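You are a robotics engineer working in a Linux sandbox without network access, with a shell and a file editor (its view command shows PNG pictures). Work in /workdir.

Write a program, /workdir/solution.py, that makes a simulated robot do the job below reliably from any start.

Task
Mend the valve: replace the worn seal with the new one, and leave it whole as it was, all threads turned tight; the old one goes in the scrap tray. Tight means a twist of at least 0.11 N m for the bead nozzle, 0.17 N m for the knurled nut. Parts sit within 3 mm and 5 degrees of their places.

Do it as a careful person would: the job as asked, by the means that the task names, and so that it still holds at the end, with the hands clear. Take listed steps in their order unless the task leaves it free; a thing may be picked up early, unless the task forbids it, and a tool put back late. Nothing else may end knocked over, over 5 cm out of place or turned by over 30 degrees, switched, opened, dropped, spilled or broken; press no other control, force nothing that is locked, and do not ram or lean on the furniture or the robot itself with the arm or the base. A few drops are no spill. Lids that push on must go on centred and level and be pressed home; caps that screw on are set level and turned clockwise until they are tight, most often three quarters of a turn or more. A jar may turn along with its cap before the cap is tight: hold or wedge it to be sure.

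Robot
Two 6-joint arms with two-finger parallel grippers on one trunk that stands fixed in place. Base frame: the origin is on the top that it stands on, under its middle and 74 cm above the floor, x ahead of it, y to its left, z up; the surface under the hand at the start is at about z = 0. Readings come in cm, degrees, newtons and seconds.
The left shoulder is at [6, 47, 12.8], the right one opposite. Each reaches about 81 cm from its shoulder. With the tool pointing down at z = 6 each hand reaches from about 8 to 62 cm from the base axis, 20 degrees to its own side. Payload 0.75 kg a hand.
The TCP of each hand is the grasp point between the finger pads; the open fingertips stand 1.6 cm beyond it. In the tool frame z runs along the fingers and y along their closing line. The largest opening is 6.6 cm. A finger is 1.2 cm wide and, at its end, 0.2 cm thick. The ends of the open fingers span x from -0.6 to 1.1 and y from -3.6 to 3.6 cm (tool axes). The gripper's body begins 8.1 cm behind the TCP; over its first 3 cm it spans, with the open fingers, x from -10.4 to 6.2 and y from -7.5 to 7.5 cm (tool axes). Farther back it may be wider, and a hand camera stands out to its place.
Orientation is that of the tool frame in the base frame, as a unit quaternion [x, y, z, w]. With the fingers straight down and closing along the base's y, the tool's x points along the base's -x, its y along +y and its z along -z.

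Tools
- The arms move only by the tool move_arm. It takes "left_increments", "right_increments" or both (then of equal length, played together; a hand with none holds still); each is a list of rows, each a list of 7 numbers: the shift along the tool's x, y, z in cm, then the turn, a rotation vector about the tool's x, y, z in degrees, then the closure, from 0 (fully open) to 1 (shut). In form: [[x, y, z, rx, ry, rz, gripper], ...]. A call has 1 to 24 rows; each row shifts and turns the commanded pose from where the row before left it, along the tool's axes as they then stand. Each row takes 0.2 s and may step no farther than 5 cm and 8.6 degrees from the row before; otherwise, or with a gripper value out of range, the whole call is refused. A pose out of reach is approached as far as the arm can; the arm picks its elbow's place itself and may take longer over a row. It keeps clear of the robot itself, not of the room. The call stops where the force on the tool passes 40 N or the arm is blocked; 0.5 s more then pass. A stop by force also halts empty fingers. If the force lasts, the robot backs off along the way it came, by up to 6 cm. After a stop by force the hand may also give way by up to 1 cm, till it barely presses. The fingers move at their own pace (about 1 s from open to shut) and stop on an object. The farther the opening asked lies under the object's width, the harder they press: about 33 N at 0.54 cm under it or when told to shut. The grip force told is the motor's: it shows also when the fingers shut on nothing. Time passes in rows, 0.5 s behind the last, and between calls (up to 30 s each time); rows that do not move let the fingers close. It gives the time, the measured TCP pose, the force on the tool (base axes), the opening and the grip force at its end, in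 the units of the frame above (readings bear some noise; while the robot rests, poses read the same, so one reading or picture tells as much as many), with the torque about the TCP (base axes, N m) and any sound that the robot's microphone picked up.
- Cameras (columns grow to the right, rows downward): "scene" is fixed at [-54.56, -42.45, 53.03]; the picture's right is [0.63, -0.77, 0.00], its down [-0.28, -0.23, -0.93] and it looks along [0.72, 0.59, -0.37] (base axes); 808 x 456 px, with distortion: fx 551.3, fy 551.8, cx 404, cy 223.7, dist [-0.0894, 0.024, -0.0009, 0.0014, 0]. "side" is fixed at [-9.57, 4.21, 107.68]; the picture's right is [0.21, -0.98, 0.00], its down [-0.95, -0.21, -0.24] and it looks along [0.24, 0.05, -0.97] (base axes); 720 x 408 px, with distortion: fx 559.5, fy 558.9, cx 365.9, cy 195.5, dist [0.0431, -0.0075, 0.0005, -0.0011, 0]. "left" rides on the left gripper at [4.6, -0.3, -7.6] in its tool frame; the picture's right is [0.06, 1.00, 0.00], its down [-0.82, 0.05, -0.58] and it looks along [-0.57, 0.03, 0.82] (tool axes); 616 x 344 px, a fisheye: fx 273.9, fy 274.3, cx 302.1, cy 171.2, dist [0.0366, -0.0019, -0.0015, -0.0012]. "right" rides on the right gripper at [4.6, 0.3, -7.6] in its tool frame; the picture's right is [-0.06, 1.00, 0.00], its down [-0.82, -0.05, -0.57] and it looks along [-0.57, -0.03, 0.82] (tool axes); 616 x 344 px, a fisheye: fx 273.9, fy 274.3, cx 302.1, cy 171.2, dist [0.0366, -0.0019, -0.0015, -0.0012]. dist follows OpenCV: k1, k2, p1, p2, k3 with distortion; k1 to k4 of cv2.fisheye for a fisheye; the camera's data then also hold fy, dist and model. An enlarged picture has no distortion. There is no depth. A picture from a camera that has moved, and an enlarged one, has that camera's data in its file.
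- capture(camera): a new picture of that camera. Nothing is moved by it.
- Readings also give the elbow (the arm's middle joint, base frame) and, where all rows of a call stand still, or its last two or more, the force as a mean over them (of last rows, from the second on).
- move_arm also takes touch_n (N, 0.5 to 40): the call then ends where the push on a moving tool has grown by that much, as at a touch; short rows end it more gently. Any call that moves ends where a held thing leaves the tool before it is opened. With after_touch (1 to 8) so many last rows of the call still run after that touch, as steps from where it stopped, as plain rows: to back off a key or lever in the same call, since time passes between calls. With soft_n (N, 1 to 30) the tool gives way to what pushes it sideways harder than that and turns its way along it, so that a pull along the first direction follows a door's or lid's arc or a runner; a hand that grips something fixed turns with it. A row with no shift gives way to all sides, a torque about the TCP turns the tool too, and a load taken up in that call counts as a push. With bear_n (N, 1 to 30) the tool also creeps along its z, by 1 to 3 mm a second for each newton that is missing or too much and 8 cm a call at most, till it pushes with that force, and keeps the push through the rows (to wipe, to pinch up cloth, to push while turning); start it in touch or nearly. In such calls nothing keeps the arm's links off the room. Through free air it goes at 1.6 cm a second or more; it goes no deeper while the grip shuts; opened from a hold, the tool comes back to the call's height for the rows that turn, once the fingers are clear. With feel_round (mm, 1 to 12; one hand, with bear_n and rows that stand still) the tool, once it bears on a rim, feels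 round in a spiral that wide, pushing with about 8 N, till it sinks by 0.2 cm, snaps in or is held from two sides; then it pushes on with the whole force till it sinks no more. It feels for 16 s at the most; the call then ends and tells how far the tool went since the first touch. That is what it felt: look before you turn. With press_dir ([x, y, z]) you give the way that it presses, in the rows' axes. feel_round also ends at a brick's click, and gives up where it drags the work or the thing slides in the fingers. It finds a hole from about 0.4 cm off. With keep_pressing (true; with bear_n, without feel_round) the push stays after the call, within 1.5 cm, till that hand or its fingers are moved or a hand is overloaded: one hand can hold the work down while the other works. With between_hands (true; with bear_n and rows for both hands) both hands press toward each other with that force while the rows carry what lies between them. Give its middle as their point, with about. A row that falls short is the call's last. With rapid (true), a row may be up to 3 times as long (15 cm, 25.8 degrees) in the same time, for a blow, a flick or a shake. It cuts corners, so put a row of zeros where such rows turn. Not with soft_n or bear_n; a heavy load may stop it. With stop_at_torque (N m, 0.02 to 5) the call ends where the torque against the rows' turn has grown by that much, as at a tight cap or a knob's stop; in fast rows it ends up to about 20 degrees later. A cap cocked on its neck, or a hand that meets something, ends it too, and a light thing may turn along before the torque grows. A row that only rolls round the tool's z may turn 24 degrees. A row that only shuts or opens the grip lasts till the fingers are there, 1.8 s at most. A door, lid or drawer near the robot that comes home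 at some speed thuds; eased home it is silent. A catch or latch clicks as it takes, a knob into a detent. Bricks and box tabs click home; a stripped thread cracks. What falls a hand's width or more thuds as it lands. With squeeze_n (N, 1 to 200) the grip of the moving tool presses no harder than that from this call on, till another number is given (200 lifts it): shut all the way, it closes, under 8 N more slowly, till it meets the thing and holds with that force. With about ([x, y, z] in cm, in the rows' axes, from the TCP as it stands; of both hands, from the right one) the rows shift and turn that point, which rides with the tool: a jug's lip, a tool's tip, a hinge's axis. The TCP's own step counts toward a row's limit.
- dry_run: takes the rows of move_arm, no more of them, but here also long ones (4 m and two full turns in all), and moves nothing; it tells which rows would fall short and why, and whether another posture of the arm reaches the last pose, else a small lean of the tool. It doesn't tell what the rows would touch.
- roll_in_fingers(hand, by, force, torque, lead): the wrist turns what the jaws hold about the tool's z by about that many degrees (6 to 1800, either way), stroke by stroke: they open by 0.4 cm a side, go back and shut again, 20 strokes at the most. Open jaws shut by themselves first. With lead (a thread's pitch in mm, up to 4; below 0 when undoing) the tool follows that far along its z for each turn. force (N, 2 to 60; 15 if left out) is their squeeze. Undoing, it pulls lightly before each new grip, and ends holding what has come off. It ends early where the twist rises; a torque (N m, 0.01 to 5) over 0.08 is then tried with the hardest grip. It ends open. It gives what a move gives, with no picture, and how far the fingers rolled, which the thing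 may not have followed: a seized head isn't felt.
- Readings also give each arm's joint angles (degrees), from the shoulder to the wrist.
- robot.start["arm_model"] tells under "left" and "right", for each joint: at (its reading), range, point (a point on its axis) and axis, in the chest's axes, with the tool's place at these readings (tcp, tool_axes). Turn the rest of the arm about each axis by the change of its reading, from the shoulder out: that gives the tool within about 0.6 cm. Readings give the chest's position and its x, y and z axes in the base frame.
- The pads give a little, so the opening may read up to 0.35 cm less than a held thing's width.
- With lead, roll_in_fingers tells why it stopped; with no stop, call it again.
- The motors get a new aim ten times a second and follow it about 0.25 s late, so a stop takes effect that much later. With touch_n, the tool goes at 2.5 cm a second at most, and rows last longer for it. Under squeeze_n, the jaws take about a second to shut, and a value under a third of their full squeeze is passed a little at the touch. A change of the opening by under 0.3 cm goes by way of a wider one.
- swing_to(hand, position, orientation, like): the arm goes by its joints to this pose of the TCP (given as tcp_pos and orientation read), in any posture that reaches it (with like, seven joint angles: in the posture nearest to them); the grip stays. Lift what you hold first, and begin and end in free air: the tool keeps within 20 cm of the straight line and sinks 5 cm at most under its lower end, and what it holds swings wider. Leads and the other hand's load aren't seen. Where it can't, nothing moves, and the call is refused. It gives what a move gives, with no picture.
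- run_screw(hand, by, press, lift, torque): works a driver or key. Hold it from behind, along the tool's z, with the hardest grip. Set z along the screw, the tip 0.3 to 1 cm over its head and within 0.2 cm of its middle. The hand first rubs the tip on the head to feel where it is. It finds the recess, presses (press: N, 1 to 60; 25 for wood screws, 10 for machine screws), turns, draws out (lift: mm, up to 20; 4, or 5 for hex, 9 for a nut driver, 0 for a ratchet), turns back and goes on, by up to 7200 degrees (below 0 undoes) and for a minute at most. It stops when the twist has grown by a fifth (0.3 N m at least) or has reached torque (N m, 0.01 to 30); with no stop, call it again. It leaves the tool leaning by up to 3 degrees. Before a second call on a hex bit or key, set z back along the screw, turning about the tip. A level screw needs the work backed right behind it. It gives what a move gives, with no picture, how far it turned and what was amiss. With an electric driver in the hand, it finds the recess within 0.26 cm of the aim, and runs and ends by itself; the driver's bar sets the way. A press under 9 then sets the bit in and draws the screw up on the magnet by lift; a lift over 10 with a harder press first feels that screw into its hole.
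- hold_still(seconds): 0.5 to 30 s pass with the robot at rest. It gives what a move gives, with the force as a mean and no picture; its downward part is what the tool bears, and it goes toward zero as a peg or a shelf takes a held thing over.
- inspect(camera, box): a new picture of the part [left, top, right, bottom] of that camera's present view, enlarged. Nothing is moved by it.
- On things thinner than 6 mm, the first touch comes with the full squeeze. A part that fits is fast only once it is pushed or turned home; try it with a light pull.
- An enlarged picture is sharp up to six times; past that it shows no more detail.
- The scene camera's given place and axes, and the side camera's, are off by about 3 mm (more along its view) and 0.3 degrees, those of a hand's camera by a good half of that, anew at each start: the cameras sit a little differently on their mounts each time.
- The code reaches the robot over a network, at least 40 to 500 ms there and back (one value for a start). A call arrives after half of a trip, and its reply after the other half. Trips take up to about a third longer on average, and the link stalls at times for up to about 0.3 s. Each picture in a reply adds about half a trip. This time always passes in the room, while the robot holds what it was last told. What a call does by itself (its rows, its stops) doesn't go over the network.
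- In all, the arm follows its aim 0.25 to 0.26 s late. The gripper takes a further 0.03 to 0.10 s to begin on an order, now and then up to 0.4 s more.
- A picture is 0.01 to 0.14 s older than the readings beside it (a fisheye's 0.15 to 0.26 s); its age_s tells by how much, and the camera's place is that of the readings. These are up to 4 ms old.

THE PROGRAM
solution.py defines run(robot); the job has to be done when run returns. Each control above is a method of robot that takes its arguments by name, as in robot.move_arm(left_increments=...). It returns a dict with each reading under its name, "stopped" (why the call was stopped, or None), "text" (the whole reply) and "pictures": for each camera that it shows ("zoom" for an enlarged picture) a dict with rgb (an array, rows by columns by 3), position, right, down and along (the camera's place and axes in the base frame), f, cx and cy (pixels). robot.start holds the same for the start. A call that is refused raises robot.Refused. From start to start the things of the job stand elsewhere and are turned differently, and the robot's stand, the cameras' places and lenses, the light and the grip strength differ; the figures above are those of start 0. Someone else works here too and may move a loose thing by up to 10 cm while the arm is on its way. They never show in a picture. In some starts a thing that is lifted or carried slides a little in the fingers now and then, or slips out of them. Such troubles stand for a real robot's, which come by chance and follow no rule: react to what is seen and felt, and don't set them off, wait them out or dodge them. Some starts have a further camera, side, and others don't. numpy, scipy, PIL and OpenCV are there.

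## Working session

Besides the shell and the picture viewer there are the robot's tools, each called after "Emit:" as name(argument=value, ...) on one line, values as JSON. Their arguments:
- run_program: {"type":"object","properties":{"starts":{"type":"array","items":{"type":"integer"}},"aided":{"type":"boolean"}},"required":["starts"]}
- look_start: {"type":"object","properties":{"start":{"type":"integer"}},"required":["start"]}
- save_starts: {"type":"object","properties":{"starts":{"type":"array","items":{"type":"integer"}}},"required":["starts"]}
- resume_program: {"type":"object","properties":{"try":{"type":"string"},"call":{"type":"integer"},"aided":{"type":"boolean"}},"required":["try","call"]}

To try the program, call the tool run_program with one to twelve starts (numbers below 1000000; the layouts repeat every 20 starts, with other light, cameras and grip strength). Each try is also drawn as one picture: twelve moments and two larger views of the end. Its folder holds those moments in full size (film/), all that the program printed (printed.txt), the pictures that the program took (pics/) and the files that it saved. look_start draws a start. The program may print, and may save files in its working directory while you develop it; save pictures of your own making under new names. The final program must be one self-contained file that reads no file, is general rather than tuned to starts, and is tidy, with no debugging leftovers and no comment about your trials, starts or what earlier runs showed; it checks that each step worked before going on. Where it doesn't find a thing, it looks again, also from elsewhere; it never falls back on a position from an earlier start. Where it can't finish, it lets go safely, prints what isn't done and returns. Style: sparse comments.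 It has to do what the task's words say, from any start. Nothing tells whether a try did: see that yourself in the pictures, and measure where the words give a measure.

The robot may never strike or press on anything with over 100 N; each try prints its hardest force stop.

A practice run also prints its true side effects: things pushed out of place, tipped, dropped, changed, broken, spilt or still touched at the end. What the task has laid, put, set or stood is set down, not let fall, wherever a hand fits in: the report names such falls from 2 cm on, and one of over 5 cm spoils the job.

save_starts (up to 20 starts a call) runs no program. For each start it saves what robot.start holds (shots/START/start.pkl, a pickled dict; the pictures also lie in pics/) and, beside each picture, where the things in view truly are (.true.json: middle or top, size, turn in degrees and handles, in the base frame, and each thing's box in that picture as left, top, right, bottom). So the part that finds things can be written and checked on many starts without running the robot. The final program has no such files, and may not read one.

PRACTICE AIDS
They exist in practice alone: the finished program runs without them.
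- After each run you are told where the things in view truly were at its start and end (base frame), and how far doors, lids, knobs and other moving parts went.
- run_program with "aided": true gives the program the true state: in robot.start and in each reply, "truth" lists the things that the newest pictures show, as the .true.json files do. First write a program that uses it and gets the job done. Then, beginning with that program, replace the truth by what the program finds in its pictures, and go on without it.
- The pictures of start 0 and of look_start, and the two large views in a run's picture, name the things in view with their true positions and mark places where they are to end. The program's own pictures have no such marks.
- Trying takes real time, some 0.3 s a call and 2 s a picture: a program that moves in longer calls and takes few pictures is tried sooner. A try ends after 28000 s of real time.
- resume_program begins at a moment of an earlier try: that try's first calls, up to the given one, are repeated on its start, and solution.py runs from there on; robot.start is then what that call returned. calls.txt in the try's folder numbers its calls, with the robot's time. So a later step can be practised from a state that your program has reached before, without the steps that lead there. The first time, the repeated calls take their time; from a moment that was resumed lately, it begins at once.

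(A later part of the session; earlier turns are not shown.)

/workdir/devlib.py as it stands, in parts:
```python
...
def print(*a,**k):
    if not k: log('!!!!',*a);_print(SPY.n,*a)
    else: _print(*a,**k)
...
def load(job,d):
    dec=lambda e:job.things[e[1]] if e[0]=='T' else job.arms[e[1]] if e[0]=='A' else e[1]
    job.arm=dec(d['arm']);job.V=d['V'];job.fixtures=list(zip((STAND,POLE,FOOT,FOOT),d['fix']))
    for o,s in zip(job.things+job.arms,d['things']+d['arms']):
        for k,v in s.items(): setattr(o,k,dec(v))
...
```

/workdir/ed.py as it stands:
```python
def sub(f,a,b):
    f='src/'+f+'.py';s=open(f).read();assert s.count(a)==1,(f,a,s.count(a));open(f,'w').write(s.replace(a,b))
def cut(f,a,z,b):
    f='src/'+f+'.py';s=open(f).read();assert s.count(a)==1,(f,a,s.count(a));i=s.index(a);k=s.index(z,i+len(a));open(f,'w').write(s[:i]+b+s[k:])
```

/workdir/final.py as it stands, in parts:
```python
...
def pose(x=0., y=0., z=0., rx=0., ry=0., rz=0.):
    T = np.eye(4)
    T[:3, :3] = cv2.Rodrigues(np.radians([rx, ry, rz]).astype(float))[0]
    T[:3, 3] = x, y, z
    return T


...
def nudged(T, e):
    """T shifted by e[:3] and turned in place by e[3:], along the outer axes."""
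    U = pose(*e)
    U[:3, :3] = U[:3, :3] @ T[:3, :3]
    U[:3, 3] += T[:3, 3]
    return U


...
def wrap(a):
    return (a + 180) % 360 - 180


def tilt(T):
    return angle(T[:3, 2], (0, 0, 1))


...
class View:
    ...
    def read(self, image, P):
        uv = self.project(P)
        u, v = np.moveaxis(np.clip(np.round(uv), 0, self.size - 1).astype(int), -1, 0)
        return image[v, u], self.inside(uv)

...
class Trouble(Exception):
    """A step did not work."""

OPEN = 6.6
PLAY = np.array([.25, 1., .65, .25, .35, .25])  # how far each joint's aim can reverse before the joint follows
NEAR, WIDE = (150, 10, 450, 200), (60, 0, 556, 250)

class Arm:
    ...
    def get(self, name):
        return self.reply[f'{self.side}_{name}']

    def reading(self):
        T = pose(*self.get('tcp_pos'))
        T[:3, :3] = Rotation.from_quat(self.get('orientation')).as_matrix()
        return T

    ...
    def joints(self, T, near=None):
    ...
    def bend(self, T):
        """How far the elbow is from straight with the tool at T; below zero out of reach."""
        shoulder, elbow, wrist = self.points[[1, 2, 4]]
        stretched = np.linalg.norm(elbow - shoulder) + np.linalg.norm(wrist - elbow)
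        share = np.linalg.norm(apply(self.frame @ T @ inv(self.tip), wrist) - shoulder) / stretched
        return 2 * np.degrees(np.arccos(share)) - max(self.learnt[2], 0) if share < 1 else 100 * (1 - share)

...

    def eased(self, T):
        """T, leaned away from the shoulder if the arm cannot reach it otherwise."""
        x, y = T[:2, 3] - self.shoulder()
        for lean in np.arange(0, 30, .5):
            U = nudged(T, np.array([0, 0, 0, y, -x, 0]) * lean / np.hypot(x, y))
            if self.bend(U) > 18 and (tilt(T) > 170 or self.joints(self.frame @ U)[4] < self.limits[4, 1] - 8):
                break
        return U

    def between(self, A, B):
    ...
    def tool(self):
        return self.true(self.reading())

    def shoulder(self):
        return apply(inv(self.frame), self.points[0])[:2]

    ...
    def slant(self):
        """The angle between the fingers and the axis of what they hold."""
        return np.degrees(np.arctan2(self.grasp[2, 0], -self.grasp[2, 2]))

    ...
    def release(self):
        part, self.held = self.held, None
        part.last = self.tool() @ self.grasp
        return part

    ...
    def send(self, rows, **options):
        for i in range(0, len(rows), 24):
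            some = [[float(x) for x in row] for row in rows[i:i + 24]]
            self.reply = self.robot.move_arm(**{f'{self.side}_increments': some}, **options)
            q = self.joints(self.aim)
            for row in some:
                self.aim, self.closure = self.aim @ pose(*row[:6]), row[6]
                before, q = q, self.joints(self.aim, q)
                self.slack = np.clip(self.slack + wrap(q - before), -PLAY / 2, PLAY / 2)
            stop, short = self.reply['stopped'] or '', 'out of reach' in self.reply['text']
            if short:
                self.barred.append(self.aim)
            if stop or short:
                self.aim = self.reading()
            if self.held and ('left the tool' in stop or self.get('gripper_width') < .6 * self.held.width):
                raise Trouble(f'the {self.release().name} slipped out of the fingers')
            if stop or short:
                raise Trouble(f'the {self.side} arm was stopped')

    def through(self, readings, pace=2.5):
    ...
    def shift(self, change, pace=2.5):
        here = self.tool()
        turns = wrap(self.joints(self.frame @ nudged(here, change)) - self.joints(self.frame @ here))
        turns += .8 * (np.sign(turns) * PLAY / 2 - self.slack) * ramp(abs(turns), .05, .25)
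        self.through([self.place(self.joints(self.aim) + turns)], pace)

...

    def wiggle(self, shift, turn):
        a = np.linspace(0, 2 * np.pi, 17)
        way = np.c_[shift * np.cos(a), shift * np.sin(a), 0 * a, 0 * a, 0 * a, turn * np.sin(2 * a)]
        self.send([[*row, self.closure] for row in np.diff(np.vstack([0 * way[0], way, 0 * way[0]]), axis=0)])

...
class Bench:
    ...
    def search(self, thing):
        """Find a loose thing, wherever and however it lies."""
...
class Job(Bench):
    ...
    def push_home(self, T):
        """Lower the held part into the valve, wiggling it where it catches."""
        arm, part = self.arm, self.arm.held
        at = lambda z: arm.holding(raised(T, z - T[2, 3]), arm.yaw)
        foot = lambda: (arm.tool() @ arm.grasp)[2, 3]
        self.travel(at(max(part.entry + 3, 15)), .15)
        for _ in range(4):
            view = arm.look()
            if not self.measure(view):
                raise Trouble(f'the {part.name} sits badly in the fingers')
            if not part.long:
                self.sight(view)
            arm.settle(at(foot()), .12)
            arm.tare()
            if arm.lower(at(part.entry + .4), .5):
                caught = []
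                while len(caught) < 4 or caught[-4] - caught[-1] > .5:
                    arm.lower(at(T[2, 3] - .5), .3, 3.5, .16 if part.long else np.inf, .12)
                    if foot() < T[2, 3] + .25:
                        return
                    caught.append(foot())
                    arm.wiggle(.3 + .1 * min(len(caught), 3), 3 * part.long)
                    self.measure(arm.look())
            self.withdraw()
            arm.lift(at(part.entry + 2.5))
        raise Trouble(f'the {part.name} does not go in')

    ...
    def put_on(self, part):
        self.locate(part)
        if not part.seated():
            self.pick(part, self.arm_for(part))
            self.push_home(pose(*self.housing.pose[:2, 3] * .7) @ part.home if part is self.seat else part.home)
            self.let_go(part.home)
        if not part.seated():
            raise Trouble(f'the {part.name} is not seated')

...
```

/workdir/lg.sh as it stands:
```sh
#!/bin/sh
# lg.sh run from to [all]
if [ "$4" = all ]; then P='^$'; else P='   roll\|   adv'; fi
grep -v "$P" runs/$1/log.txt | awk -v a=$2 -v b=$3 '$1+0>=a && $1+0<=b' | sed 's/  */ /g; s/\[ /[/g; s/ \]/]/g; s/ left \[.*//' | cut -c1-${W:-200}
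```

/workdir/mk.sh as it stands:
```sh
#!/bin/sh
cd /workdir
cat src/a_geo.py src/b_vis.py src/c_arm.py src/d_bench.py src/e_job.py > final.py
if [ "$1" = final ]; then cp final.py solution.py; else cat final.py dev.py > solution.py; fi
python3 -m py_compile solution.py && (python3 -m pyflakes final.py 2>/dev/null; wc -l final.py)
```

```bash
cd /workdir && W=190 ./lg.sh 031_start4 505 625 all | grep -v "lower \|travel" | cut -c1-190
```

```text
 505 861.9 adv p[0.01 0.04 8.05] t[-0.1 0.3] y0.2 load [-1.1 0.03] F [1.4, -1.0, -1.9] Mz 0.01 w 3.96 33.4
 506 863.1 adv p[0. 0.08 7.79] t[-0.1 0.3] y0.2 load [-1. -0.03] F [0.5, 0.1, -1.8] Mz 0.02 w 3.96 32.9
 507 864.4 adv p[-0.01 0.08 7.55] t[-0.3 0.3] y0.2 load [-0. -0.02] F [0.4, -1.0, -0.8] Mz 0.05 w 3.96 33.0
 508 865.5 adv p[0.01 0.08 7.22] t[-0.3 0.3] y0.2 load [-0.6 -0.04] F [0.7, -0.8, -1.4] Mz 0.04 w 3.96 33.0
 509 866.7 adv p[-0. 0.07 7.02] t[-0.3 0.3] y0.2 load [5.4 0.27] F [0.7, 0.4, 4.6] Mz 0.05 w 3.96 33.6
 510 868.7 grip None p[-0.06 -0.2 9.3] t[-0.2 -0.1] y-89.8 load [0.2 -0.19] F [-1.0, -0.1, -0.6] Mz 0.0 w 5.27 0.0
 511 870.0 adv p[-0.14 -0.18 10.66] t[0.3 -1.] y-90.1 load [-1.3 0.09] F [0.5, -0.8, -1.9] Mz 0.01 w 5.27 0.0
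 512 871.5 adv p[-0.22 -0.13 12.63] t[0.1 -0.8] y-90.1 load [-2.1 -0.05] F [0.5, -0.4, -2.7] Mz 0.0 w 5.27 0.0
 513 872.6 adv p[-0.26 -0.11 14.65] t[0.1 -0.6] y-90.1 load [-3.1 -0.04] F [0.9, -0.1, -3.7] Mz 0.0 w 5.27 0.0
 513 872.6 lift True p[-0.26 -0.11 14.65] t[0.1 -0.6] y-90.1 load [-3.1 -0.04] F [0.9, -0.1, -3.7] Mz 0.0 w 5.27 0.0
 515 873.9 spot valve housing True [0.83, 'sh0.93'] p[-0.03 0.08 7.05] t[-0.6 -0.1] y-0.1 tilt 1 exp [0. 0. 7.] TRUE [([-0.9, 0.0, 8.6], 0.0, 0)]
 515 873.9 ==== step 11 fit the needle seat real 1297 cpu 113
 515 873.9 >> take needle seat
 516 876.4 grip None p[-0.26 -0.13 14.92] t[0.1 -0.5] y-90.1 load [-1.8 0.] F [-1.0, -0.2, -2.4] Mz -0.01 w 3.26 0.0
 522 884.3 way round: flipped False
 522 884.3 spot needle seat True 0.8 p[3.08 14.89 -0.1] t[0. -0.] y-59.9 tilt 0 exp [3.06 14.93 -0.03] TRUE [([3.0, 14.9, 1.2], 40.0, 0)]
 525 891.7 adv p[3.29 14.48 9.22] t[-0.3 0.4] y-74.7 load [2.1 0.23] F [0.6, -0.8, 1.9] Mz 0.0 w 3.26 0.1
 526 893.1 adv p[3.24 14.55 7.7] t[-0.1 0.1] y-74.7 load [2.6 0.2] F [-0.1, -0.4, 2.4] Mz 0.01 w 3.26 0.1
 527 894.5 adv p[3.23 14.56 6.24] t[-0.1 0.1] y-74.7 load [2.2 0.21] F [0.5, 0.1, 2.0] Mz 0.0 w 3.26 0.0
 528 895.5 adv p[3.24 14.6 5.91] t[-0.1 0.1] y-74.7 load [3.3 0.2] F [0.9, -0.5, 3.1] Mz -0.02 w 3.26 0.0
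 530 896.8 spot needle seat True [0.79, 'sh0.69'] p[3.09 14.89 -0.04] t[0. -0.] y-59.9 tilt 0 exp [3.08 14.89 -0.1] TRUE [([3.0, 14.9, 1.2], 40.0, 0)]
 531 899.2 adv p[3.25 14.57 5.24] t[-0.1 0.1] y-74.7 load [0.4 -0.03] F [0.1, -0.9, 1.7] Mz 0.01 w 3.26 0.0
 532 900.6 adv p[3.21 14.62 4.53] t[-0. 0.1] y-74.8 load [1.2 -0.04] F [0.1, -0.1, 2.5] Mz -0.02 w 3.26 0.1
 533 901.9 adv p[3.2 14.66 3.74] t[-0. 0.1] y-74.8 load [-0.1 0.01] F [0.3, 0.2, 1.2] Mz -0.03 w 3.26 0.0
 534 903.3 adv p[3.19 14.64 3.06] t[-0. 0.1] y-74.8 load [0.4 0.01] F [0.0, -1.0, 1.7] Mz -0.01 w 3.26 0.0
 535 904.9 grip None p[3.23 14.64 3.01] t[-0.2 0.3] y-75.0 load [5.1 0.07] F [0.1, -0.7, 7.6] Mz 0.01 w 1.87 33.2
 536 906.2 adv p[2.91 15.17 1.49] t[0.5 -0.5] y-75.1 load [-11.1 -0.25] F [-1.3, 0.5, -3.5] Mz -0.01 w 1.87 33.2
 537 907.6 adv p[3. 15.05 3.56] t[0.5 -0.6] y-75.0 load [-11. -0.25] F [1.4, 1.0, -3.4] Mz 0.01 w 1.87 32.8
 537 907.6 lift True p[3. 15.05 3.56] t[0.5 -0.6] y-75.0 load [-11. -0.25] F [1.4, 1.0, -3.4] Mz 0.01 w 1.87 32.8
 537 907.6 >> push_home 
 545 917.4 measure needle seat True [0.81, 0.81] slid [0.03 0.04 -0.11 -0.08 0.43 0.] g [0.34 0.04 2.94] slant 0.8 p[-0.14 0.05 15.03] t[-0.1 -0.4] y-90.2 TRUE [([-0.1, 0.0, 16.2], 25.0, 0)]
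 545 917.4 sight left True [0.79] corr [0.01 0.01 0.02 0.02 0.03 -0.02]
 546 921.3 adv p[-0.09 0.06 14.57] t[-0.1 -0.5] y-90.1 load [1.6 -0.01] F [1.9, -4.4, 1.0] Mz -0.02 w 1.87 33.5
 547 922.7 adv p[-0.11 0.04 14.13] t[-0.1 -0.3] y-90.2 load [1.6 0.01] F [1.4, -3.9, 1.0] Mz 0.03 w 1.87 33.2
 548 924.1 adv p[-0.1 0.05 13.63] t[0. -0.2] y-90.2 load [1.4 -0.06] F [0.3, -3.8, 0.8] Mz 0.02 w 1.87 32.7
 549 925.5 adv p[-0.11 0.04 13.23] t[0. -0.1] y-90.2 load [2. -0.] F [0.6, -2.3, 1.4] Mz 0.03 w 1.87 33.0
 550 926.9 adv p[-0.11 0.05 12.64] t[-0.1 -0.] y-90.2 load [1.3 -0.01] F [1.5, -2.9, 0.7] Mz 0.02 w 1.87 33.7
 551 928.3 adv p[-0.01 0.02 12.17] t[-0.2 0.3] y-90.2 load [2.5 -0.01] F [0.3, -1.2, 1.9] Mz 0.0 w 1.87 32.8
 552 929.6 adv p[-0.05 0.04 11.7] t[0. 0.1] y-90.1 load [1.2 -0.25] F [-1.2, 1.8, 0.6] Mz 0.01 w 1.87 32.5
 553 930.8 adv p[-0.04 0.02 11.46] t[0. 0.1] y-89.9 load [2.2 0.] F [-1.3, -1.1, 1.6] Mz -0.02 w 1.87 33.5
 554 932.0 adv p[-0.03 -0.02 11.23] t[0. 0.1] y-89.9 load [-1.3 -0.04] F [0.2, 0.3, 0.6] Mz 0.01 w 1.87 32.7
 555 933.2 adv p[-0.01 -0.05 10.94] t[0. 0.1] y-89.9 load [-0.2 0.04] F [0.3, -1.3, 1.7] Mz -0.02 w 1.87 32.9
 556 934.3 adv p[-0.03 0.02 10.61] t[-0.1 -0.] y-89.9 load [-0.3 0.01] F [-0.1, -0.6, 1.6] Mz -0.02 w 1.87 32.5
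 557 935.5 adv p[-0. 0.04 10.3] t[0. 0.1] y-89.9 load [-0.3 0.] F [0.1, -0.5, 1.6] Mz -0.03 w 1.87 32.6
 558 936.7 adv p[0.04 -0.02 10.21] t[-0.1 0.2] y-89.9 load [8.3 0.] F [0.0, -0.5, 10.2] Mz -0.03 w 1.87 33.2
 559 941.0 wiggle None p[0.03 0.1 10.09] t[-0.3 0.6] y-89.9 load [2.8 -0.27] F [-1.5, 4.8, 4.7] Mz 0.01 w 1.87 32.6
 561 942.2 measure needle seat True [0.79, 0.81] slid [0.06 -0.01 -0.06 -0.18 -0.17 0.] g [0.4 0.04 2.88] slant 0.6 p[-0.01 0.16 10.16] t[-0.5 0.8] y-89.9 TRUE [([0.0, 0.0, 11.3], 26.0, 5)]
 562 945.4 adv p[0.04 0.15 10.15] t[-0.5 0.7] y-89.9 load [11.7 -0.02] F [-0.5, 2.0, 13.6] Mz 0.02 w 1.87 32.9
 563 949.8 wiggle None p[0.09 0.38 9.94] t[-0.6 0.5] y-89.8 load [7.6 -0.23] F [-3.7, 8.1, 9.5] Mz -0.01 w 1.87 33.2
 565 951.1 measure needle seat True [0.79, 0.81] slid [0.02 0. -0.03 0.65 -9.22 0.] g [0.09 0.01 2.84] slant -8.6 p[0.04 0.05 9.98] t[0.2 9.7] y-89.9 TRUE [([0.0, 0.2, 11.1], 27.0, 13)]
 566 953.8 adv p[0.06 0.17 9.94] t[-0.1 5.6] y-89.7 load [11.3 -0.21] F [-3.4, 9.7, 13.2] Mz -0.01 w 1.87 33.2
 567 958.1 wiggle None p[0.07 0.18 9.9] t[-0.2 5.3] y-89.7 load [9.7 -0.22] F [-3.8, 9.0, 11.6] Mz -0.05 w 1.87 32.9
 569 959.4 measure needle seat True [0.78, 0.81] slid [0.06 0. -0.06 0.22 -5.35 0.] g [-0.04 0.01 2.75] slant -14.0 p[0.03 0.02 9.98] t[0.1 10.6] y-89.8 TRUE [([0.0, 0.2, 11.1], 28.0, 13)]
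 570 962.0 adv p[0.07 0.15 9.93] t[0.2 5.8] y-89.9 load [13. -0.22] F [-4.5, 8.3, 14.9] Mz 0.02 w 1.88 32.7
 571 966.3 wiggle None p[0.07 0.16 9.91] t[-0. 5.8] y-89.7 load [13.8 -0.23] F [-3.9, 9.6, 15.7] Mz -0.01 w 1.87 33.2
 573 967.6 measure needle seat True [0.8, 0.79] slid [0.07 0. -0.05 -0.33 -4.31 -0.] g [-0.12 0.02 2.67] slant -18.3 p[0.04 0.06 9.97] t[-0.3 10.1] y-89.8 TRUE [([0.0, 0.2, 11.1], 28.0, 14)]
 573 967.6 >> withdraw
 574 970.3 adv p[0.07 0.1 10.08] t[-0. 4.9] y-90.0 load [-7.2 -0.07] F [-2.4, 6.6, 8.2] Mz -0.02 w 1.87 32.8
 575 971.5 adv p[0.08 0.11 10.13] t[0.3 2.3] y-89.7 load [-15.8 -0.02] F [-2.8, 7.3, -0.4] Mz -0.03 w 1.87 32.7
 575 971.5 lift False p[0.08 0.11 10.13] t[0.3 2.3] y-89.7 load [-15.8 -0.02] F [-2.8, 7.3, -0.4] Mz -0.03 w 1.87 32.7
 577 976.8 wiggle None p[0.02 0.13 9.71] t[0.2 2.2] y-89.7 load [-15.3 -0.12] F [-1.7, 5.2, 0.1] Mz -0.02 w 1.87 33.2
 579 978.1 measure needle seat True [0.78, 0.78] slid [0. -0. -0.01 -0.18 -2.4 -0.] g [-0.19 0.03 2.64] slant -20.7 p[-0. 0.05 9.65] t[-0. 4.6] y-89.8 TRUE [([0.0, 0.1, 10.8], 28.0, 7)]
 580 980.7 adv p[0.02 0.14 10.1] t[0.3 2.7] y-89.9 load [-1.8 -0.05] F [-0.7, 4.9, -1.7] Mz 0.0 w 1.87 32.6
 581 981.9 adv p[-0.07 0.16 10.77] t[0.2 1.1] y-90.0 load [-2.5 0.] F [-2.8, 7.1, -2.4] Mz -0.03 w 1.87 33.3
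 582 983.3 adv p[-0.1 0.1 11.49] t[0.3 0.8] y-89.9 load [-3. -0.04] F [-2.7, 7.4, -2.9] Mz 0.0 w 1.87 33.1
 583 984.5 adv p[-0.09 0.13 12.08] t[0.2 0.7] y-89.7 load [-3.1 0.01] F [-2.6, 6.9, -3.0] Mz 0.0 w 1.87 33.6
 584 985.7 adv p[-0.13 0.15 12.73] t[0.2 0.7] y-89.7 load [-2.7 -0.01] F [-2.3, 6.5, -2.6] Mz 0.0 w 1.87 33.1
 585 986.9 adv p[-0.13 0.11 13.59] t[0.2 0.9] y-89.7 load [-2.3 0.05] F [-3.3, 8.9, -2.2] Mz -0.01 w 1.87 32.6
 585 986.9 lift True p[-0.13 0.11 13.59] t[0.2 0.9] y-89.7 load [-2.3 0.05] F [-3.3, 8.9, -2.2] Mz -0.01 w 1.87 32.6
 585 986.9 lift True p[-0.13 0.11 13.59] t[0.2 0.9] y-89.7 load [0. 0.] F [-3.3, 8.9, -2.2] Mz -0.01 w 1.87 32.6
 587 988.2 measure needle seat True [0.8, 0.8] slid [-0.02 -0. 0.01 -0.12 -2.84 -0.] g [-0.31 0.03 2.62] slant -23.5 p[-0.15 -0.02 13.56] t[0.1 3.8] y-89.8 TRUE [([-0.2, 0.1, 14.7], 28.0, 4)
 587 988.2 sight left True [0.77] corr [0.03 -0.06 -0.05 -0.15 0.03 -0.03]
 590 994.4 adv p[-0. 0. 13.06] t[-0.3 0.1] y-90.1 load [2.7 0.11] F [-0.6, 3.2, -0.3] Mz -0.03 w 1.87 33.7
 591 995.4 adv p[0. -0.02 12.5] t[-0.3 -0.] y-90.1 load [4. 0.28] F [2.7, -4.4, 1.0] Mz 0.0 w 1.87 32.7
 592 996.6 adv p[-0.01 -0.03 12.09] t[-0.2 -0.1] y-90.1 load [4.7 0.29] F [2.0, -4.6, 1.7] Mz 0.0 w 1.87 32.9
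 593 997.8 adv p[-0.01 0.03 11.48] t[-0.2 -0.3] y-90.1 load [4.2 0.29] F [3.0, -6.8, 1.2] Mz 0.02 w 1.87 33.3
 594 999.0 adv p[-0.01 0.01 11.23] t[-0.2 -0.3] y-90.0 load [-0.8 -0.05] F [2.3, -5.3, 0.9] Mz -0.01 w 1.87 32.5
 595 1000.2 adv p[-0.01 0.01 10.89] t[-0.2 -0.3] y-90.2 load [-0.9 0.01] F [1.7, -5.5, 0.8] Mz 0.0 w 1.87 32.9
 596 1001.4 adv p[0. 0.03 10.51] t[-0.2 -0.3] y-90.1 load [-0.7 0.02] F [3.0, -6.6, 1.0] Mz 0.02 w 1.87 33.1
 597 1002.6 adv p[-0.02 0.03 10.22] t[-0.2 -0.3] y-90.1 load [-0.5 -0.07] F [3.3, -6.4, 1.2] Mz 0.01 w 1.87 32.5
 598 1003.7 adv p[-0.02 0.03 9.91] t[-0.2 -0.3] y-90.1 load [-1. -0.03] F [3.5, -7.5, 0.7] Mz 0.05 w 1.87 32.8
 599 1004.9 adv p[0.01 0.06 9.59] t[-0.3 -0.3] y-90.2 load [-0.4 -0.05] F [3.4, -7.6, 1.3] Mz 0.01 w 1.87 33.2
 600 1006.1 adv p[0.02 0.07 9.3] t[-0.3 -0.3] y-90.2 load [0.3 -0.03] F [3.3, -8.4, 2.0] Mz 0.0 w 1.87 32.7
 601 1007.3 adv p[0.03 0.07 9.3] t[-0.4 -0.] y-90.2 load [5.9 -0.01] F [4.1, -8.7, 7.6] Mz 0.01 w 1.87 32.8
 602 1011.6 wiggle None p[0.04 0.04 9.43] t[-0.5 0.7] y-90.1 load [-5.5 -0.31] F [-1.1, 4.1, -3.8] Mz -0.02 w 1.87 32.6
 604 1012.9 measure needle seat True [0.78, 0.78] slid [0.01 -0. 0.01 0.03 -0.1 0.] g [-0.3 0.02 2.63] slant -23.6 p[-0.01 0.05 9.42] t[-0.4 0.9] y-90.1 TRUE [([0.0, 0.1, 10.6], 27.0, 1)]
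 605 1015.6 adv p[0.01 0.06 9.29] t[-0.5 0.8] y-90.1 load [7. -0.01] F [2.1, -4.8, 8.7] Mz -0.01 w 1.87 32.8
 606 1019.9 wiggle None p[-0. 0.05 9.29] t[-0.6 0.9] y-90.1 load [0.5 -0.26] F [-0.9, 3.7, 2.2] Mz -0.01 w 1.87 33.3
 608 1021.2 measure needle seat True [0.79, 0.79] slid [-0.01 0. 0.01 -0.11 -0.01 -0.] g [-0.3 0.03 2.64] slant -23.6 p[0.01 0.04 9.28] t[-0.7 1.] y-90.3 TRUE [([0.0, 0.1, 10.5], 27.0, 1)]
 609 1023.9 adv p[0.01 0.04 9.27] t[-0.8 1.1] y-90.2 load [13. -0.01] F [3.5, -7.4, 14.7] Mz 0.04 w 1.87 32.9
 610 1028.2 wiggle None p[0. 0.04 9.28] t[-1. 1.3] y-90.4 load [7.9 -0.25] F [-0.1, 1.7, 9.6] Mz -0.04 w 1.87 32.8
 612 1029.5 measure needle seat True [0.79, 0.79] slid [0. 0. -0.01 -0.27 -0.04 -0.] g [-0.3 0.04 2.63] slant -23.7 p[0.02 0.03 9.27] t[-1.2 1.4] y-90.6 TRUE [([0.0, 0.1, 10.5], 27.0, 2)]
 613 1032.1 adv p[0.01 0.04 9.28] t[-1. 1.] y-90.6 load [10.6 -0.25] F [0.5, 2.0, 12.3] Mz -0.01 w 1.87 32.9
 614 1036.4 wiggle None p[0.01 0.05 9.28] t[-1. 1.] y-90.7 load [11.4 -0.23] F [-0.6, 1.3, 13.1] Mz -0.05 w 1.87 33.0
 616 1037.7 measure needle seat True [0.8, 0.8] slid [-0.01 0. 0.01 -0.18 -0.53 -0.] g [-0.33 0.05 2.64] slant -24.2 p[0.03 0.04 9.25] t[-1. 1.5] y-90.8 TRUE [([0.0, 0.1, 10.4], 27.0, 1)]
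 616 1037.7 >> withdraw
 617 1040.5 adv p[0.01 0.03 9.27] t[-1. 1.2] y-90.7 load [-9.1 -0.09] F [2.0, -1.5, 4.0] Mz 0.03 w 1.87 33.0
 618 1041.9 adv p[0. 0.05 9.29] t[-0.3 0.3] y-90.7 load [-16.8 -0.21] F [1.4, 0.5, -3.7] Mz -0.05 w 1.87 33.1
 618 1041.9 lift False p[0. 0.05 9.29] t[-0.3 0.3] y-90.7 load [-16.8 -0.21] F [1.4, 0.5, -3.7] Mz -0.05 w 1.87 33.1
 620 1047.2 wiggle None p[0.01 0.06 9.28] t[-0.5 0.2] y-90.5 load [-11.5 -0.1] F [2.1, 0.5, 1.6] Mz -0.02 w 1.87 33.1
 622 1048.5 measure needle seat True [0.78, 0.78] slid [0.01 -0. -0.01 -0.07 -0.1 -0.] g [-0.33 0.05 2.63] slant -24.3 p[0.02 0.05 9.27] t[-0.5 0.4] y-90.6 TRUE [([0.0, 0.1, 10.5], 27.0, 0)]
 623 1051.1 adv p[0.05 0.08 9.38] t[-0.3 0.1] y-90.4 load [-7.2 -0.09] F [1.9, 0.4, -4.3] Mz -0.05 w 1.87 32.6
 624 1052.3 adv p[0.03 0.1 9.87] t[-0.2 -0.] y-90.5 load [-7.1 -0.08] F [3.5, -3.7, -4.2] Mz -0.09 w 1.87 33.1
 625 1053.6 adv p[-0.03 0.2 10.87] t[-0.1 -0.3] y-90.4 load [-2. -0.01] F [1.0, -1.0, 0.9] Mz -0.04 w 1.87 33.2
```

```bash
cd /workdir && cat > t34.py <<'E'
import glob,re,sys
for d in sorted(glob.glob('runs/0[23][0-9]_start*')):
    if d[5:8] not in sys.argv[1:]: continue
    try: L=open(d+'/log.txt').read().split('\n')
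    except: continue
    step=None;out={}
    for i,l in enumerate(L):
        m=re.search(r'==== step (\d+)',l)
        if m: step=int(m.group(1))
        if step in(9,10,11,12,13,14):
            if '  wiggle' in l:
                p=re.search(r'p\[(.*?)\]',L[i-1]).group(1).split()
                out.setdefault(step,[]).append('%.1f'%float(p[2]))
            if '>> withdraw' in l: out.setdefault(step,[]).append('W')
            if step==10 and 'spot valve housing' in l and ' True' in l: hp=re.search(r'p\[(.*?)\]',l).group(1).split()[:2]
    print(d[5:],hp,'; '.join('%d: %s'%(k,' '.join(v[:14])) for k,v in out.items()))
E
python3 t34.py 024 026 029 031
```

```text
Traceback (most recent call last):
  File "/workdir/t34.py", line 16, in <module>
    print(d[5:],hp,'; '.join('%d: %s'%(k,' '.join(v[:14])) for k,v in out.items()))
                ^^
NameError: name 'hp' is not defined
```

```bash
cd /workdir && sed -i 's/step=None;out={}/step=None;out={};hp=None/' t34.py && python3 t34.py 024 026 029 031
```

```text
024_start0 None 
024_start10 None 
024_start15 None 
024_start4 None 
024_start6 None 
024_start9 None 
026_start0 None 9: 12.0 11.0 8.1; 11: 12.0
026_start1 None 9: 12.7 12.0 11.0 9.2 8.1; 12: 13.1 13.1 13.1
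026_start10 None 9: 13.2 13.1 12.3 9.2; 11: 12.0 12.2 12.1 W 12.2 12.0; 12: 13.4
026_start12 None 
026_start15 None 9: 13.3 13.0 12.3 13.0 W 12.1 12.1 11.7 W 12.1 10.9 10.4 9.8 9.2; 11: 12.0 12.2 11.8 W
026_start18 None 9: 8.3; 11: 12.0
026_start2 None 
026_start3 None 10: 10.7; 11: 13.5 12.0 12.0 10.8
026_start4 None 9: 12.0 7.4; 11: 13.3
026_start6 None 
026_start8 None 
026_start9 None 9: 13.3 12.6 9.9 9.2 8.5 7.8 7.5; 11: 13.2 12.8 12.0; 13: 13.0
029_start0 ['-0.05', '-0.06'] 9: 8.9; 10: 13.2 11.9 8.3; 12: 13.2 12.1 12.0
029_start11 ['-0.01', '-0.03'] 10: 13.2 13.2 8.3; 11: 10.2 10.2; 12: 13.2
029_start12 ['0.01', '-0.02'] 10: 12.0
029_start14 ['0.04', '-0.06'] 10: 12.0; 12: 13.2
029_start17 ['0.07', '0.05'] 10: 13.3; 12: 13.3
029_start19 ['0.14', '-0.07'] 10: 13.3 11.9; 11: 11.0; 12: 12.1
029_start2 ['0.03', '-0.02'] 10: 12.0 12.0; 12: 13.3 13.2 13.2 11.8 12.0 11.4; 14: 13.1 13.1 13.1
029_start4 ['0.05', '0.02'] 
029_start6 ['-0.02', '0.08'] 10: 12.1; 12: 13.2 12.1; 13: 13.1; 14: 13.1
029_start8 ['-0.03', '0.07'] 9: 8.6 7.7 7.3; 10: 8.3
031_start1 ['0.09', '-0.03'] 
031_start10 ['-0.', '-0.06'] 10: 13.3 12.0 8.3; 12: 12.0 12.0
031_start13 ['0.02', '0.09'] 11: 10.2
031_start15 ['-0.03', '-0.05'] 9: 7.3; 12: 12.0
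031_start16 ['0.03', '0.'] 9: 9.2 7.8 7.3; 10: 12.0; 12: 13.2
031_start18 ['0.07', '0.08'] 11: 10.7; 12: 12.0 11.4
031_start3 ['0.03', '-0.12'] 10: 11.9; 12: 12.0
031_start4 ['-0.03', '0.08'] 11: 10.2 10.2 9.9 9.9 W 10.1 9.3 9.3 9.3 9.3 W 9.3 10.2 9.3
031_start5 ['-0.03', '-0.09'] 10: 13.3 12.2; 12: 13.2 12.0; 13: 13.1 13.1; 14: 13.1 13.1
031_start7 ['0.', '-0.1'] 9: 9.2 7.9 7.3 7.3; 10: 12.0; 12: 12.0
031_start8 ['-0.03', '0.07'] 10: 12.0 8.4
031_start9 ['0.06', '-0.04'] 10: 12.0; 12: 12.0
```

```bash
cd /workdir && grep -H '!!!!' runs/031_start*/log.txt | grep -v "start10\|done" | cut -c1-130; for a in "5 614 622" "7 510 518" "13 490 498"; do set -- $a; echo "--- $1"; W=200 ./lg.sh 031_start$1 $2 $3 | grep "spot\|!!!"; done
```

```text
runs/031_start13/log.txt: 496  850.4 !!!! Trouble: the needle seat does not lie as it did.
runs/031_start4/log.txt: 730 1224.4 !!!! Trouble: the needle seat does not go in.
runs/031_start5/log.txt: 620  933.1 !!!! Trouble: the knurled nut does not lie as it did.
runs/031_start7/log.txt: 516  822.8 !!!! Trouble: the needle seat does not lie as it did.
--- 5
 620 933.1 spot knurled nut False [0.06] exp [-11.93 -3.04 -0.13] TRUE [([-17.3, 0.1, 1.0], 32.0, 0), ([-10.5, -9.0, 1.0], -21.0, 0)]
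 620 933.1 !!!! Trouble: the knurled nut does not lie as it did.
--- 7
 510 813.7 spot needle seat True 0.82 p[4.44 -25.49 -0.1] t[0. 0.] y74.8 tilt 0 exp [4.48 -25.53 -0.] TRUE [([4.3, -25.6, 1.2], -15.0, 0)]
 516 822.8 spot needle seat False [0.06] exp [4.44 -25.49 -0.1] TRUE [([5.0, -32.6, 1.2], -13.0, 0)]
 516 822.8 !!!! Trouble: the needle seat does not lie as it did.
--- 13
 491 842.2 spot needle seat True 0.76 p[-7.48 -21.02 -0.12] t[0. 0.] y89.4 tilt 0 exp [-7.47 -21.03 -0.02] TRUE [([-7.4, -21.2, 1.2], -1.0, 0)]
 496 850.4 spot needle seat False [0.02] exp [-7.48 -21.02 -0.12] TRUE [([-9.8, -12.9, 1.2], 1.0, 0)]
 496 850.4 !!!! Trouble: the needle seat does not lie as it did.
```

```bash
cd /workdir && cat > p1.py <<'E'
from ed import *
sub('c_arm','''    def eased(self, T):
        """T, leaned away from the shoulder if the arm cannot reach it otherwise."""
        x, y = T[:2, 3] - self.shoulder()
        for lean in np.arange(0, 30, .5):
            U = nudged(T, np.array([0, 0, 0, y, -x, 0]) * lean / np.hypot(x, y))
            if self.bend(U) > 18 and (tilt(T) > 170 or self.joints(self.frame @ U)[4] < self.limits[4, 1] - 8):
                break
        return U
''','''    def eased(self, T, bend=18):
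        """T, leaned away from the shoulder if the arm cannot reach it otherwise."""
        x, y = T[:2, 3] - self.shoulder()
        for lean in np.arange(0, 30, .5):
            U = nudged(T, np.array([0, 0, 0, y, -x, 0]) * lean / np.hypot(x, y))
            if self.bend(U) > bend + min(lean, 6) \\
                    and (tilt(T) > 170 or self.joints(self.frame @ U)[4] < self.limits[4, 1] - bend / 2):
                break
        return U
''')
sub('c_arm','''        here = self.tool()
        turns = wrap(self.joints(self.frame @ nudged(here, change)) - self.joints(self.frame @ here))
''','''        here = self.tool()
        there = self.eased(nudged(here, change), 12)
        turns = wrap(self.joints(self.frame @ there) - self.joints(self.frame @ here))
''')
sub('c_arm','''            stop, short = self.reply['stopped'] or '', 'out of reach' in self.reply['text']
            if short:
                self.barred.append(self.aim)
            if stop or short:
                self.aim = self.reading()
            if self.held and ('left the tool' in stop or self.get('gripper_width') < .6 * self.held.width):
                raise Trouble(f'the {self.release().name} slipped out of the fingers')
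            if stop or short:
                raise Trouble(f'the {self.side} arm was stopped')
''','''            stop, text = self.reply['stopped'] or '', self.reply['text']
            barred = 'would meet the robot' in text
            if barred:
                self.barred.append(self.aim)
            if stop or 'out of reach' in text:
                self.aim = self.reading()
            if self.held and ('left the tool' in stop or self.get('gripper_width') < .6 * self.held.width):
                raise Trouble(f'the {self.release().name} slipped out of the fingers')
            if stop or barred:
                raise Trouble(f'the {self.side} arm was stopped')
''')
sub('c_arm','''    def wiggle(self, shift, turn):
        a = np.linspace(0, 2 * np.pi, 17)
        way = np.c_[shift * np.cos(a), shift * np.sin(a), 0 * a, 0 * a, 0 * a, turn * np.sin(2 * a)]
''','''    def wiggle(self, shift, turn, push=np.inf):
        """Circle and roll a little, bearing with no more than about this push."""
        a, relief = np.linspace(0, 2 * np.pi, 17), max(self.load()[0] - push, 0) / STIFFNESS
        way = np.c_[shift * np.cos(a), shift * np.sin(a), 0 * a - relief, 0 * a, 0 * a, turn * np.sin(2 * a)]
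''')
sub('c_arm','''OPEN = 6.6
''','''OPEN = 6.6
STIFFNESS = 35  # N for each cm that the aim lies under what the tool bears on
''')
sub('e_job','''                    if foot() < T[2, 3] + .25:
                        return
                    caught.append(foot())
                    arm.wiggle(.3 + .1 * min(len(caught), 3), 3 * part.long)
''','''                    if foot() < T[2, 3] + (1.5 if abs(arm.slant()) > 8 and caught else .25):
                        return
                    caught.append(foot())
                    arm.wiggle(.3 + .1 * min(len(caught), 3), 3 * part.long, np.inf if part.long else 3)
''')
sub('e_job','''            self.push_home(pose(*self.housing.pose[:2, 3] * .7) @ part.home if part is self.seat else part.home)
''','''            bore = np.clip(1.3 * self.housing.pose[:2, 3], -.12, .12) if part is self.seat else (0, 0)
            self.push_home(pose(*bore) @ part.home)
''')
E
python3 p1.py && cat > cfg.py <<'E'
CFG.update(stop=12,verbose=True,tries=8,resume='/workdir/runs/031_start4/ck11_call515.pkl')
E
./mk.sh; ls runs/031_start4/ck11*
```

```text
1515 final.py
runs/031_start4/ck11_call515.pkl
```

```bash
cd /workdir && python3 - <<'E'
from ed import *
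sub('e_job','''                    if foot() < T[2, 3] + (1.5 if abs(arm.slant()) > 8 and caught else .25):
                        return
''','''                    askew = caught and abs(arm.slant()) > 8
                    if foot() < T[2, 3] + .25 or askew and foot() < min(T[2, 3] + 1.5, part.entry - .5):
                        return
''')
E
./mk.sh
```

```text
1516 final.py
```

Emit:
resume_program(try="031_start4", call=515, aided=true)

```text
start 4: the program ran to its end; ended at 942 s after 53 calls; force stops 0; side effects: none; picture: runs/032_start4/film.png
truly, at the start (base frame, cm): seal middle [32.2, -15.2, 1.0], turned 131.0 degrees; valve housing middle [25.2, 5.0, 8.6], turned -90.0 degrees; nozzle plate middle [26.0, 5.0, 11.6], turned -90.0 degrees; bead nozzle middle [26.0, 5.0, 14.5], turned -90.0 degrees; knurled nut middle [26.0, 9.6, 13.0], turned -90.0 degrees; knurled nut middle [26.0, 0.4, 13.0], turned -90.0 degrees; scrap tray top [17.5, 38.0, 0.4], turned -90.0 degrees; scrap tray middle [17.5, 38.0, 1.3], turned -90.0 degrees; leaflet middle [55.5, -2.3, 13.3], turned -78.0 degrees
truly, at the end (base frame, cm): seal middle [26.0, 5.0, 8.0], turned 131.0 degrees; valve housing middle [25.2, 5.0, 8.6], turned -90.0 degrees; needle seat middle [26.0, 5.0, 10.2], turned -65.0 degrees; nozzle plate middle [12.4, 12.4, 1.4], turned -90.0 degrees; bead nozzle middle [12.4, 12.4, 4.3], turned -90.0 degrees; knurled nut middle [20.0, 18.5, 1.0], turned -111.0 degrees; knurled nut middle [23.2, -11.7, 1.0], turned -50.0 degrees; worn seal middle [14.0, 0.4, 1.0], turned -92.0 degrees; scrap tray top [17.5, 38.0, 0.4], turned -90.0 degrees; leaflet middle [55.5, -2.3, 13.3], turned -78.0 degrees; scrap tray middle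 [17.5, 38.0, 1.3], turned -90.0 degrees
568 done, real 108
```

```bash
cd /workdir && W=170 ./lg.sh 032_start4 545 570 all | grep -v "lower \|travel"; cat > cfg.py <<'E'
CFG.update(stop=99,verbose=True,tries=8,resume='/workdir/runs/031_start10/ck13_call606.pkl')
E
```

```text
 545 909.1 adv p[-0.02 0.06 14.61] t[-0.1 -0.1] y-90.0 load [0.6 -0.2] F [-0.6, 1.1, -0.1] Mz 0.02 w 1.83 33.7
 546 910.4 adv p[-0.02 0.13 14.24] t[-0. -0.2] y-89.9 load [2.2 0.02] F [0.4, -0.2, 1.5] Mz -0.03 w 1.83 33.0
 547 911.8 adv p[0. 0.09 13.66] t[-0.1 -0.1] y-90.0 load [1.6 -0.] F [0.0, -0.7, 0.9] Mz 0.01 w 1.83 33.3
 548 913.1 adv p[-0.02 0.12 13.2] t[-0. -0.2] y-90.0 load [2.6 0.01] F [1.2, -0.3, 1.9] Mz -0.01 w 1.83 32.7
 549 914.4 adv p[0.01 0.1 12.73] t[-0.1 -0.1] y-89.9 load [3.3 0.02] F [0.5, 0.6, 2.6] Mz -0.01 w 1.83 33.0
 550 915.8 adv p[0. 0.1 12.21] t[-0. -0.2] y-89.9 load [0.7 -0.] F [0.1, -0.1, 0.0] Mz 0.01 w 1.83 32.8
 551 917.2 adv p[0. 0.15 11.68] t[0. -0.2] y-89.9 load [1.1 0.04] F [0.7, -1.7, 0.4] Mz 0.0 w 1.83 33.2
 552 918.4 adv p[0.01 0.08 11.48] t[-0.1 -0.1] y-89.9 load [1.5 0.03] F [0.2, -0.5, 0.8] Mz 0.03 w 1.83 32.7
 553 919.5 adv p[0.07 0.03 11.07] t[-0.1 -0.1] y-89.9 load [-0.7 0.04] F [0.7, -0.2, 1.9] Mz 0.0 w 1.83 32.8
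 554 920.8 adv p[0.03 0.07 10.8] t[-0.1 -0.1] y-89.9 load [-0.8 -0.01] F [-0.3, -0.7, 1.8] Mz -0.06 w 1.83 32.7
 555 921.9 adv p[0.02 0.06 10.49] t[-0.1 -0.1] y-89.9 load [-1. 0.04] F [0.3, -0.9, 1.6] Mz 0.01 w 1.83 33.1
 556 923.1 adv p[0.01 0.1 10.25] t[-0.1 -0.1] y-89.9 load [3.2 0.04] F [0.1, -0.3, 5.8] Mz 0.01 w 1.83 33.2
 557 924.3 adv p[0.04 0.03 10.21] t[-0.1 0.1] y-89.9 load [6.5 0.15] F [-1.3, -0.9, 9.1] Mz -0.05 w 1.83 33.1
 558 928.7 wiggle None p[-0.01 0.08 9.2] t[0.1 -0.3] y-89.9 load [-7.8 -0.37] F [-0.4, -1.6, -5.2] Mz 0.01 w 1.83 32.7
 560 930.0 measure needle seat True [0.8, 0.8] slid [-0.04 0. 0.03 -0.32 0.08 0.] g [0.29 0.05 2.95] slant 0.7 p[-0.01 0.03 9.2] t[-0.3 -0.3] y-89.9 TRUE [([0.0, 0.0, 10.
 561 932.6 adv p[0.01 0.06 9.02] t[-0.4 -0.3] y-89.8 load [1.9 -0.04] F [2.0, -4.1, 4.5] Mz -0.02 w 1.83 33.0
 562 933.7 adv p[0. 0.04 9.] t[-0.5 0.1] y-89.8 load [6.5 -0.03] F [1.9, -4.9, 9.1] Mz -0.02 w 1.83 32.5
 563 935.7 grip None p[-0.06 -0.21 11.98] t[-0.3 0.8] y-89.8 load [-2.6 -0.24] F [-0.3, 0.7, 0.0] Mz 0.02 w 3.26 0.0
 564 937.0 adv p[-0.15 0.06 13.11] t[0.3 -0.4] y-89.9 load [-2.1 -0.01] F [-0.6, -0.9, -2.1] Mz 0.0 w 3.26 0.0
 565 938.4 adv p[-0.13 -0.01 15.14] t[0.2 -0.4] y-89.9 load [-2.7 0.01] F [-0.2, -0.7, -2.7] Mz 0.03 w 3.26 0.0
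 566 939.8 adv p[-0.19 0.01 17.41] t[-0.1 0.4] y-89.9 load [-1.8 -0.] F [0.1, 0.1, -1.8] Mz 0.02 w 3.26 0.0
 566 939.8 lift True p[-0.19 0.01 17.41] t[-0.1 0.4] y-89.9 load [-1.8 -0.] F [0.1, 0.1, -1.8] Mz 0.02 w 3.26 0.0
 568 941.1 spot needle seat True [0.8, 'sh0.87'] p[-0.03 0.02 8.91] t[0. 0.1] y0.0 tilt 0 exp [0. 0. 9.] TRUE [([0.0, 0.0, 10.2], 25.0, 0)]
 568 941.1 DONE 22:56:56
 568 941.1 !!!! done, real 108
```

Emit:
resume_program(try="031_start10", call=606, aided=true)

```text
start 10: the program ran to its end; ended at 1659 s after 364 calls; force stops 0; side effects: none; picture: runs/033_start10/film.png
truly, at the start (base frame, cm): seal middle [12.2, -14.3, 1.0], turned -102.0 degrees; valve housing middle [35.2, -5.0, 8.6], turned -90.0 degrees; nozzle plate middle [36.0, -5.0, 11.6], turned -90.0 degrees; bead nozzle middle [36.0, -5.0, 14.5], turned -90.0 degrees; knurled nut middle [36.0, -0.4, 13.0], turned -90.0 degrees; knurled nut middle [36.0, -9.6, 13.0], turned -90.0 degrees; scrap tray top [27.5, 28.0, 0.4], turned -90.0 degrees; scrap tray middle [27.5, 28.0, 1.3], turned -90.0 degrees
truly, at the end (base frame, cm): seal middle [36.0, -5.0, 8.0], turned -102.0 degrees; valve housing middle [35.1, -5.1, 8.6], turned -90.0 degrees; nozzle plate middle [36.0, -4.9, 11.5], turned -89.0 degrees; bead nozzle middle [36.0, -4.9, 14.5], turned -89.0 degrees; knurled nut middle [36.0, -0.4, 13.0], turned -130.0 degrees; knurled nut middle [36.0, -9.6, 13.0], turned -144.0 degrees; worn seal middle [27.5, 28.1, 1.4], turned -75.0 degrees; scrap tray top [27.5, 28.0, 0.4], turned -90.0 degrees; scrap tray middle [27.5, 28.0, 1.3], turned -90.0 degrees
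970 done, real 906
```

```bash
cd /workdir && awk 'length>120{print FILENAME": "FNR": "length}' src/*.py; python3 - <<'E'
import re,ast
s=open('final.py').read()
t=ast.parse(s)
names=[n.name for n in ast.walk(t) if isinstance(n,(ast.FunctionDef,ast.ClassDef))]
names+=[x.id for n in t.body if isinstance(n,ast.Assign) for y in n.targets for x in ast.walk(y) if isinstance(x,ast.Name)]
for n in sorted(set(names)):
    if len(re.findall(r'\b'+n+r'\b',s))<2: print('unused',n)
for k in ('table','blue','red','green','teal','paper','steel','black','brown','brass'): print(k,s.count("'"+k+"'"),end='; ')
E
grep -h "roll" runs/033_start10/log.txt | tail -75 | awk '{for(i=1;i<=NF;i++) if($i=="Mz") printf "%s ",$(i+1)}'; cat runs/033_start10/printed.txt
```

```text
src/e_job.py: 59: 122
src/e_job.py: 243: 121
unused run
table 2; blue 3; red 3; green 2; teal 2; paper 3; steel 2; black 2; brown 2; brass 2; 0.05 0.02 -0.02 0.03 0.01 0.05 0.0 0.03 0.02 0.07 0.02 0.04 -0.01 -0.02 0.0 0.04 0.04 0.01 0.02 0.04 -0.02 0.03 -0.04 0.02 -0.01 0.03 -0.01 -0.02 -0.03 0.03 0.01 0.03 0.01 0.04 -0.01 0.04 -0.02 0.02 0.02 0.03 -0.01 -0.01 -0.02 0.1 0.0 0.16 0.03 0.02 -0.02 0.02 0.01 0.26 0.24 0.24 0.24 0.23 0.23 0.22 0.29 0.2 0.14 0.2 0.2 0.2 0.24 0.24 0.22 0.28 0.27 0.01 -0.01 0.01 0.03 0.31 0.28 970 done, real 906
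```

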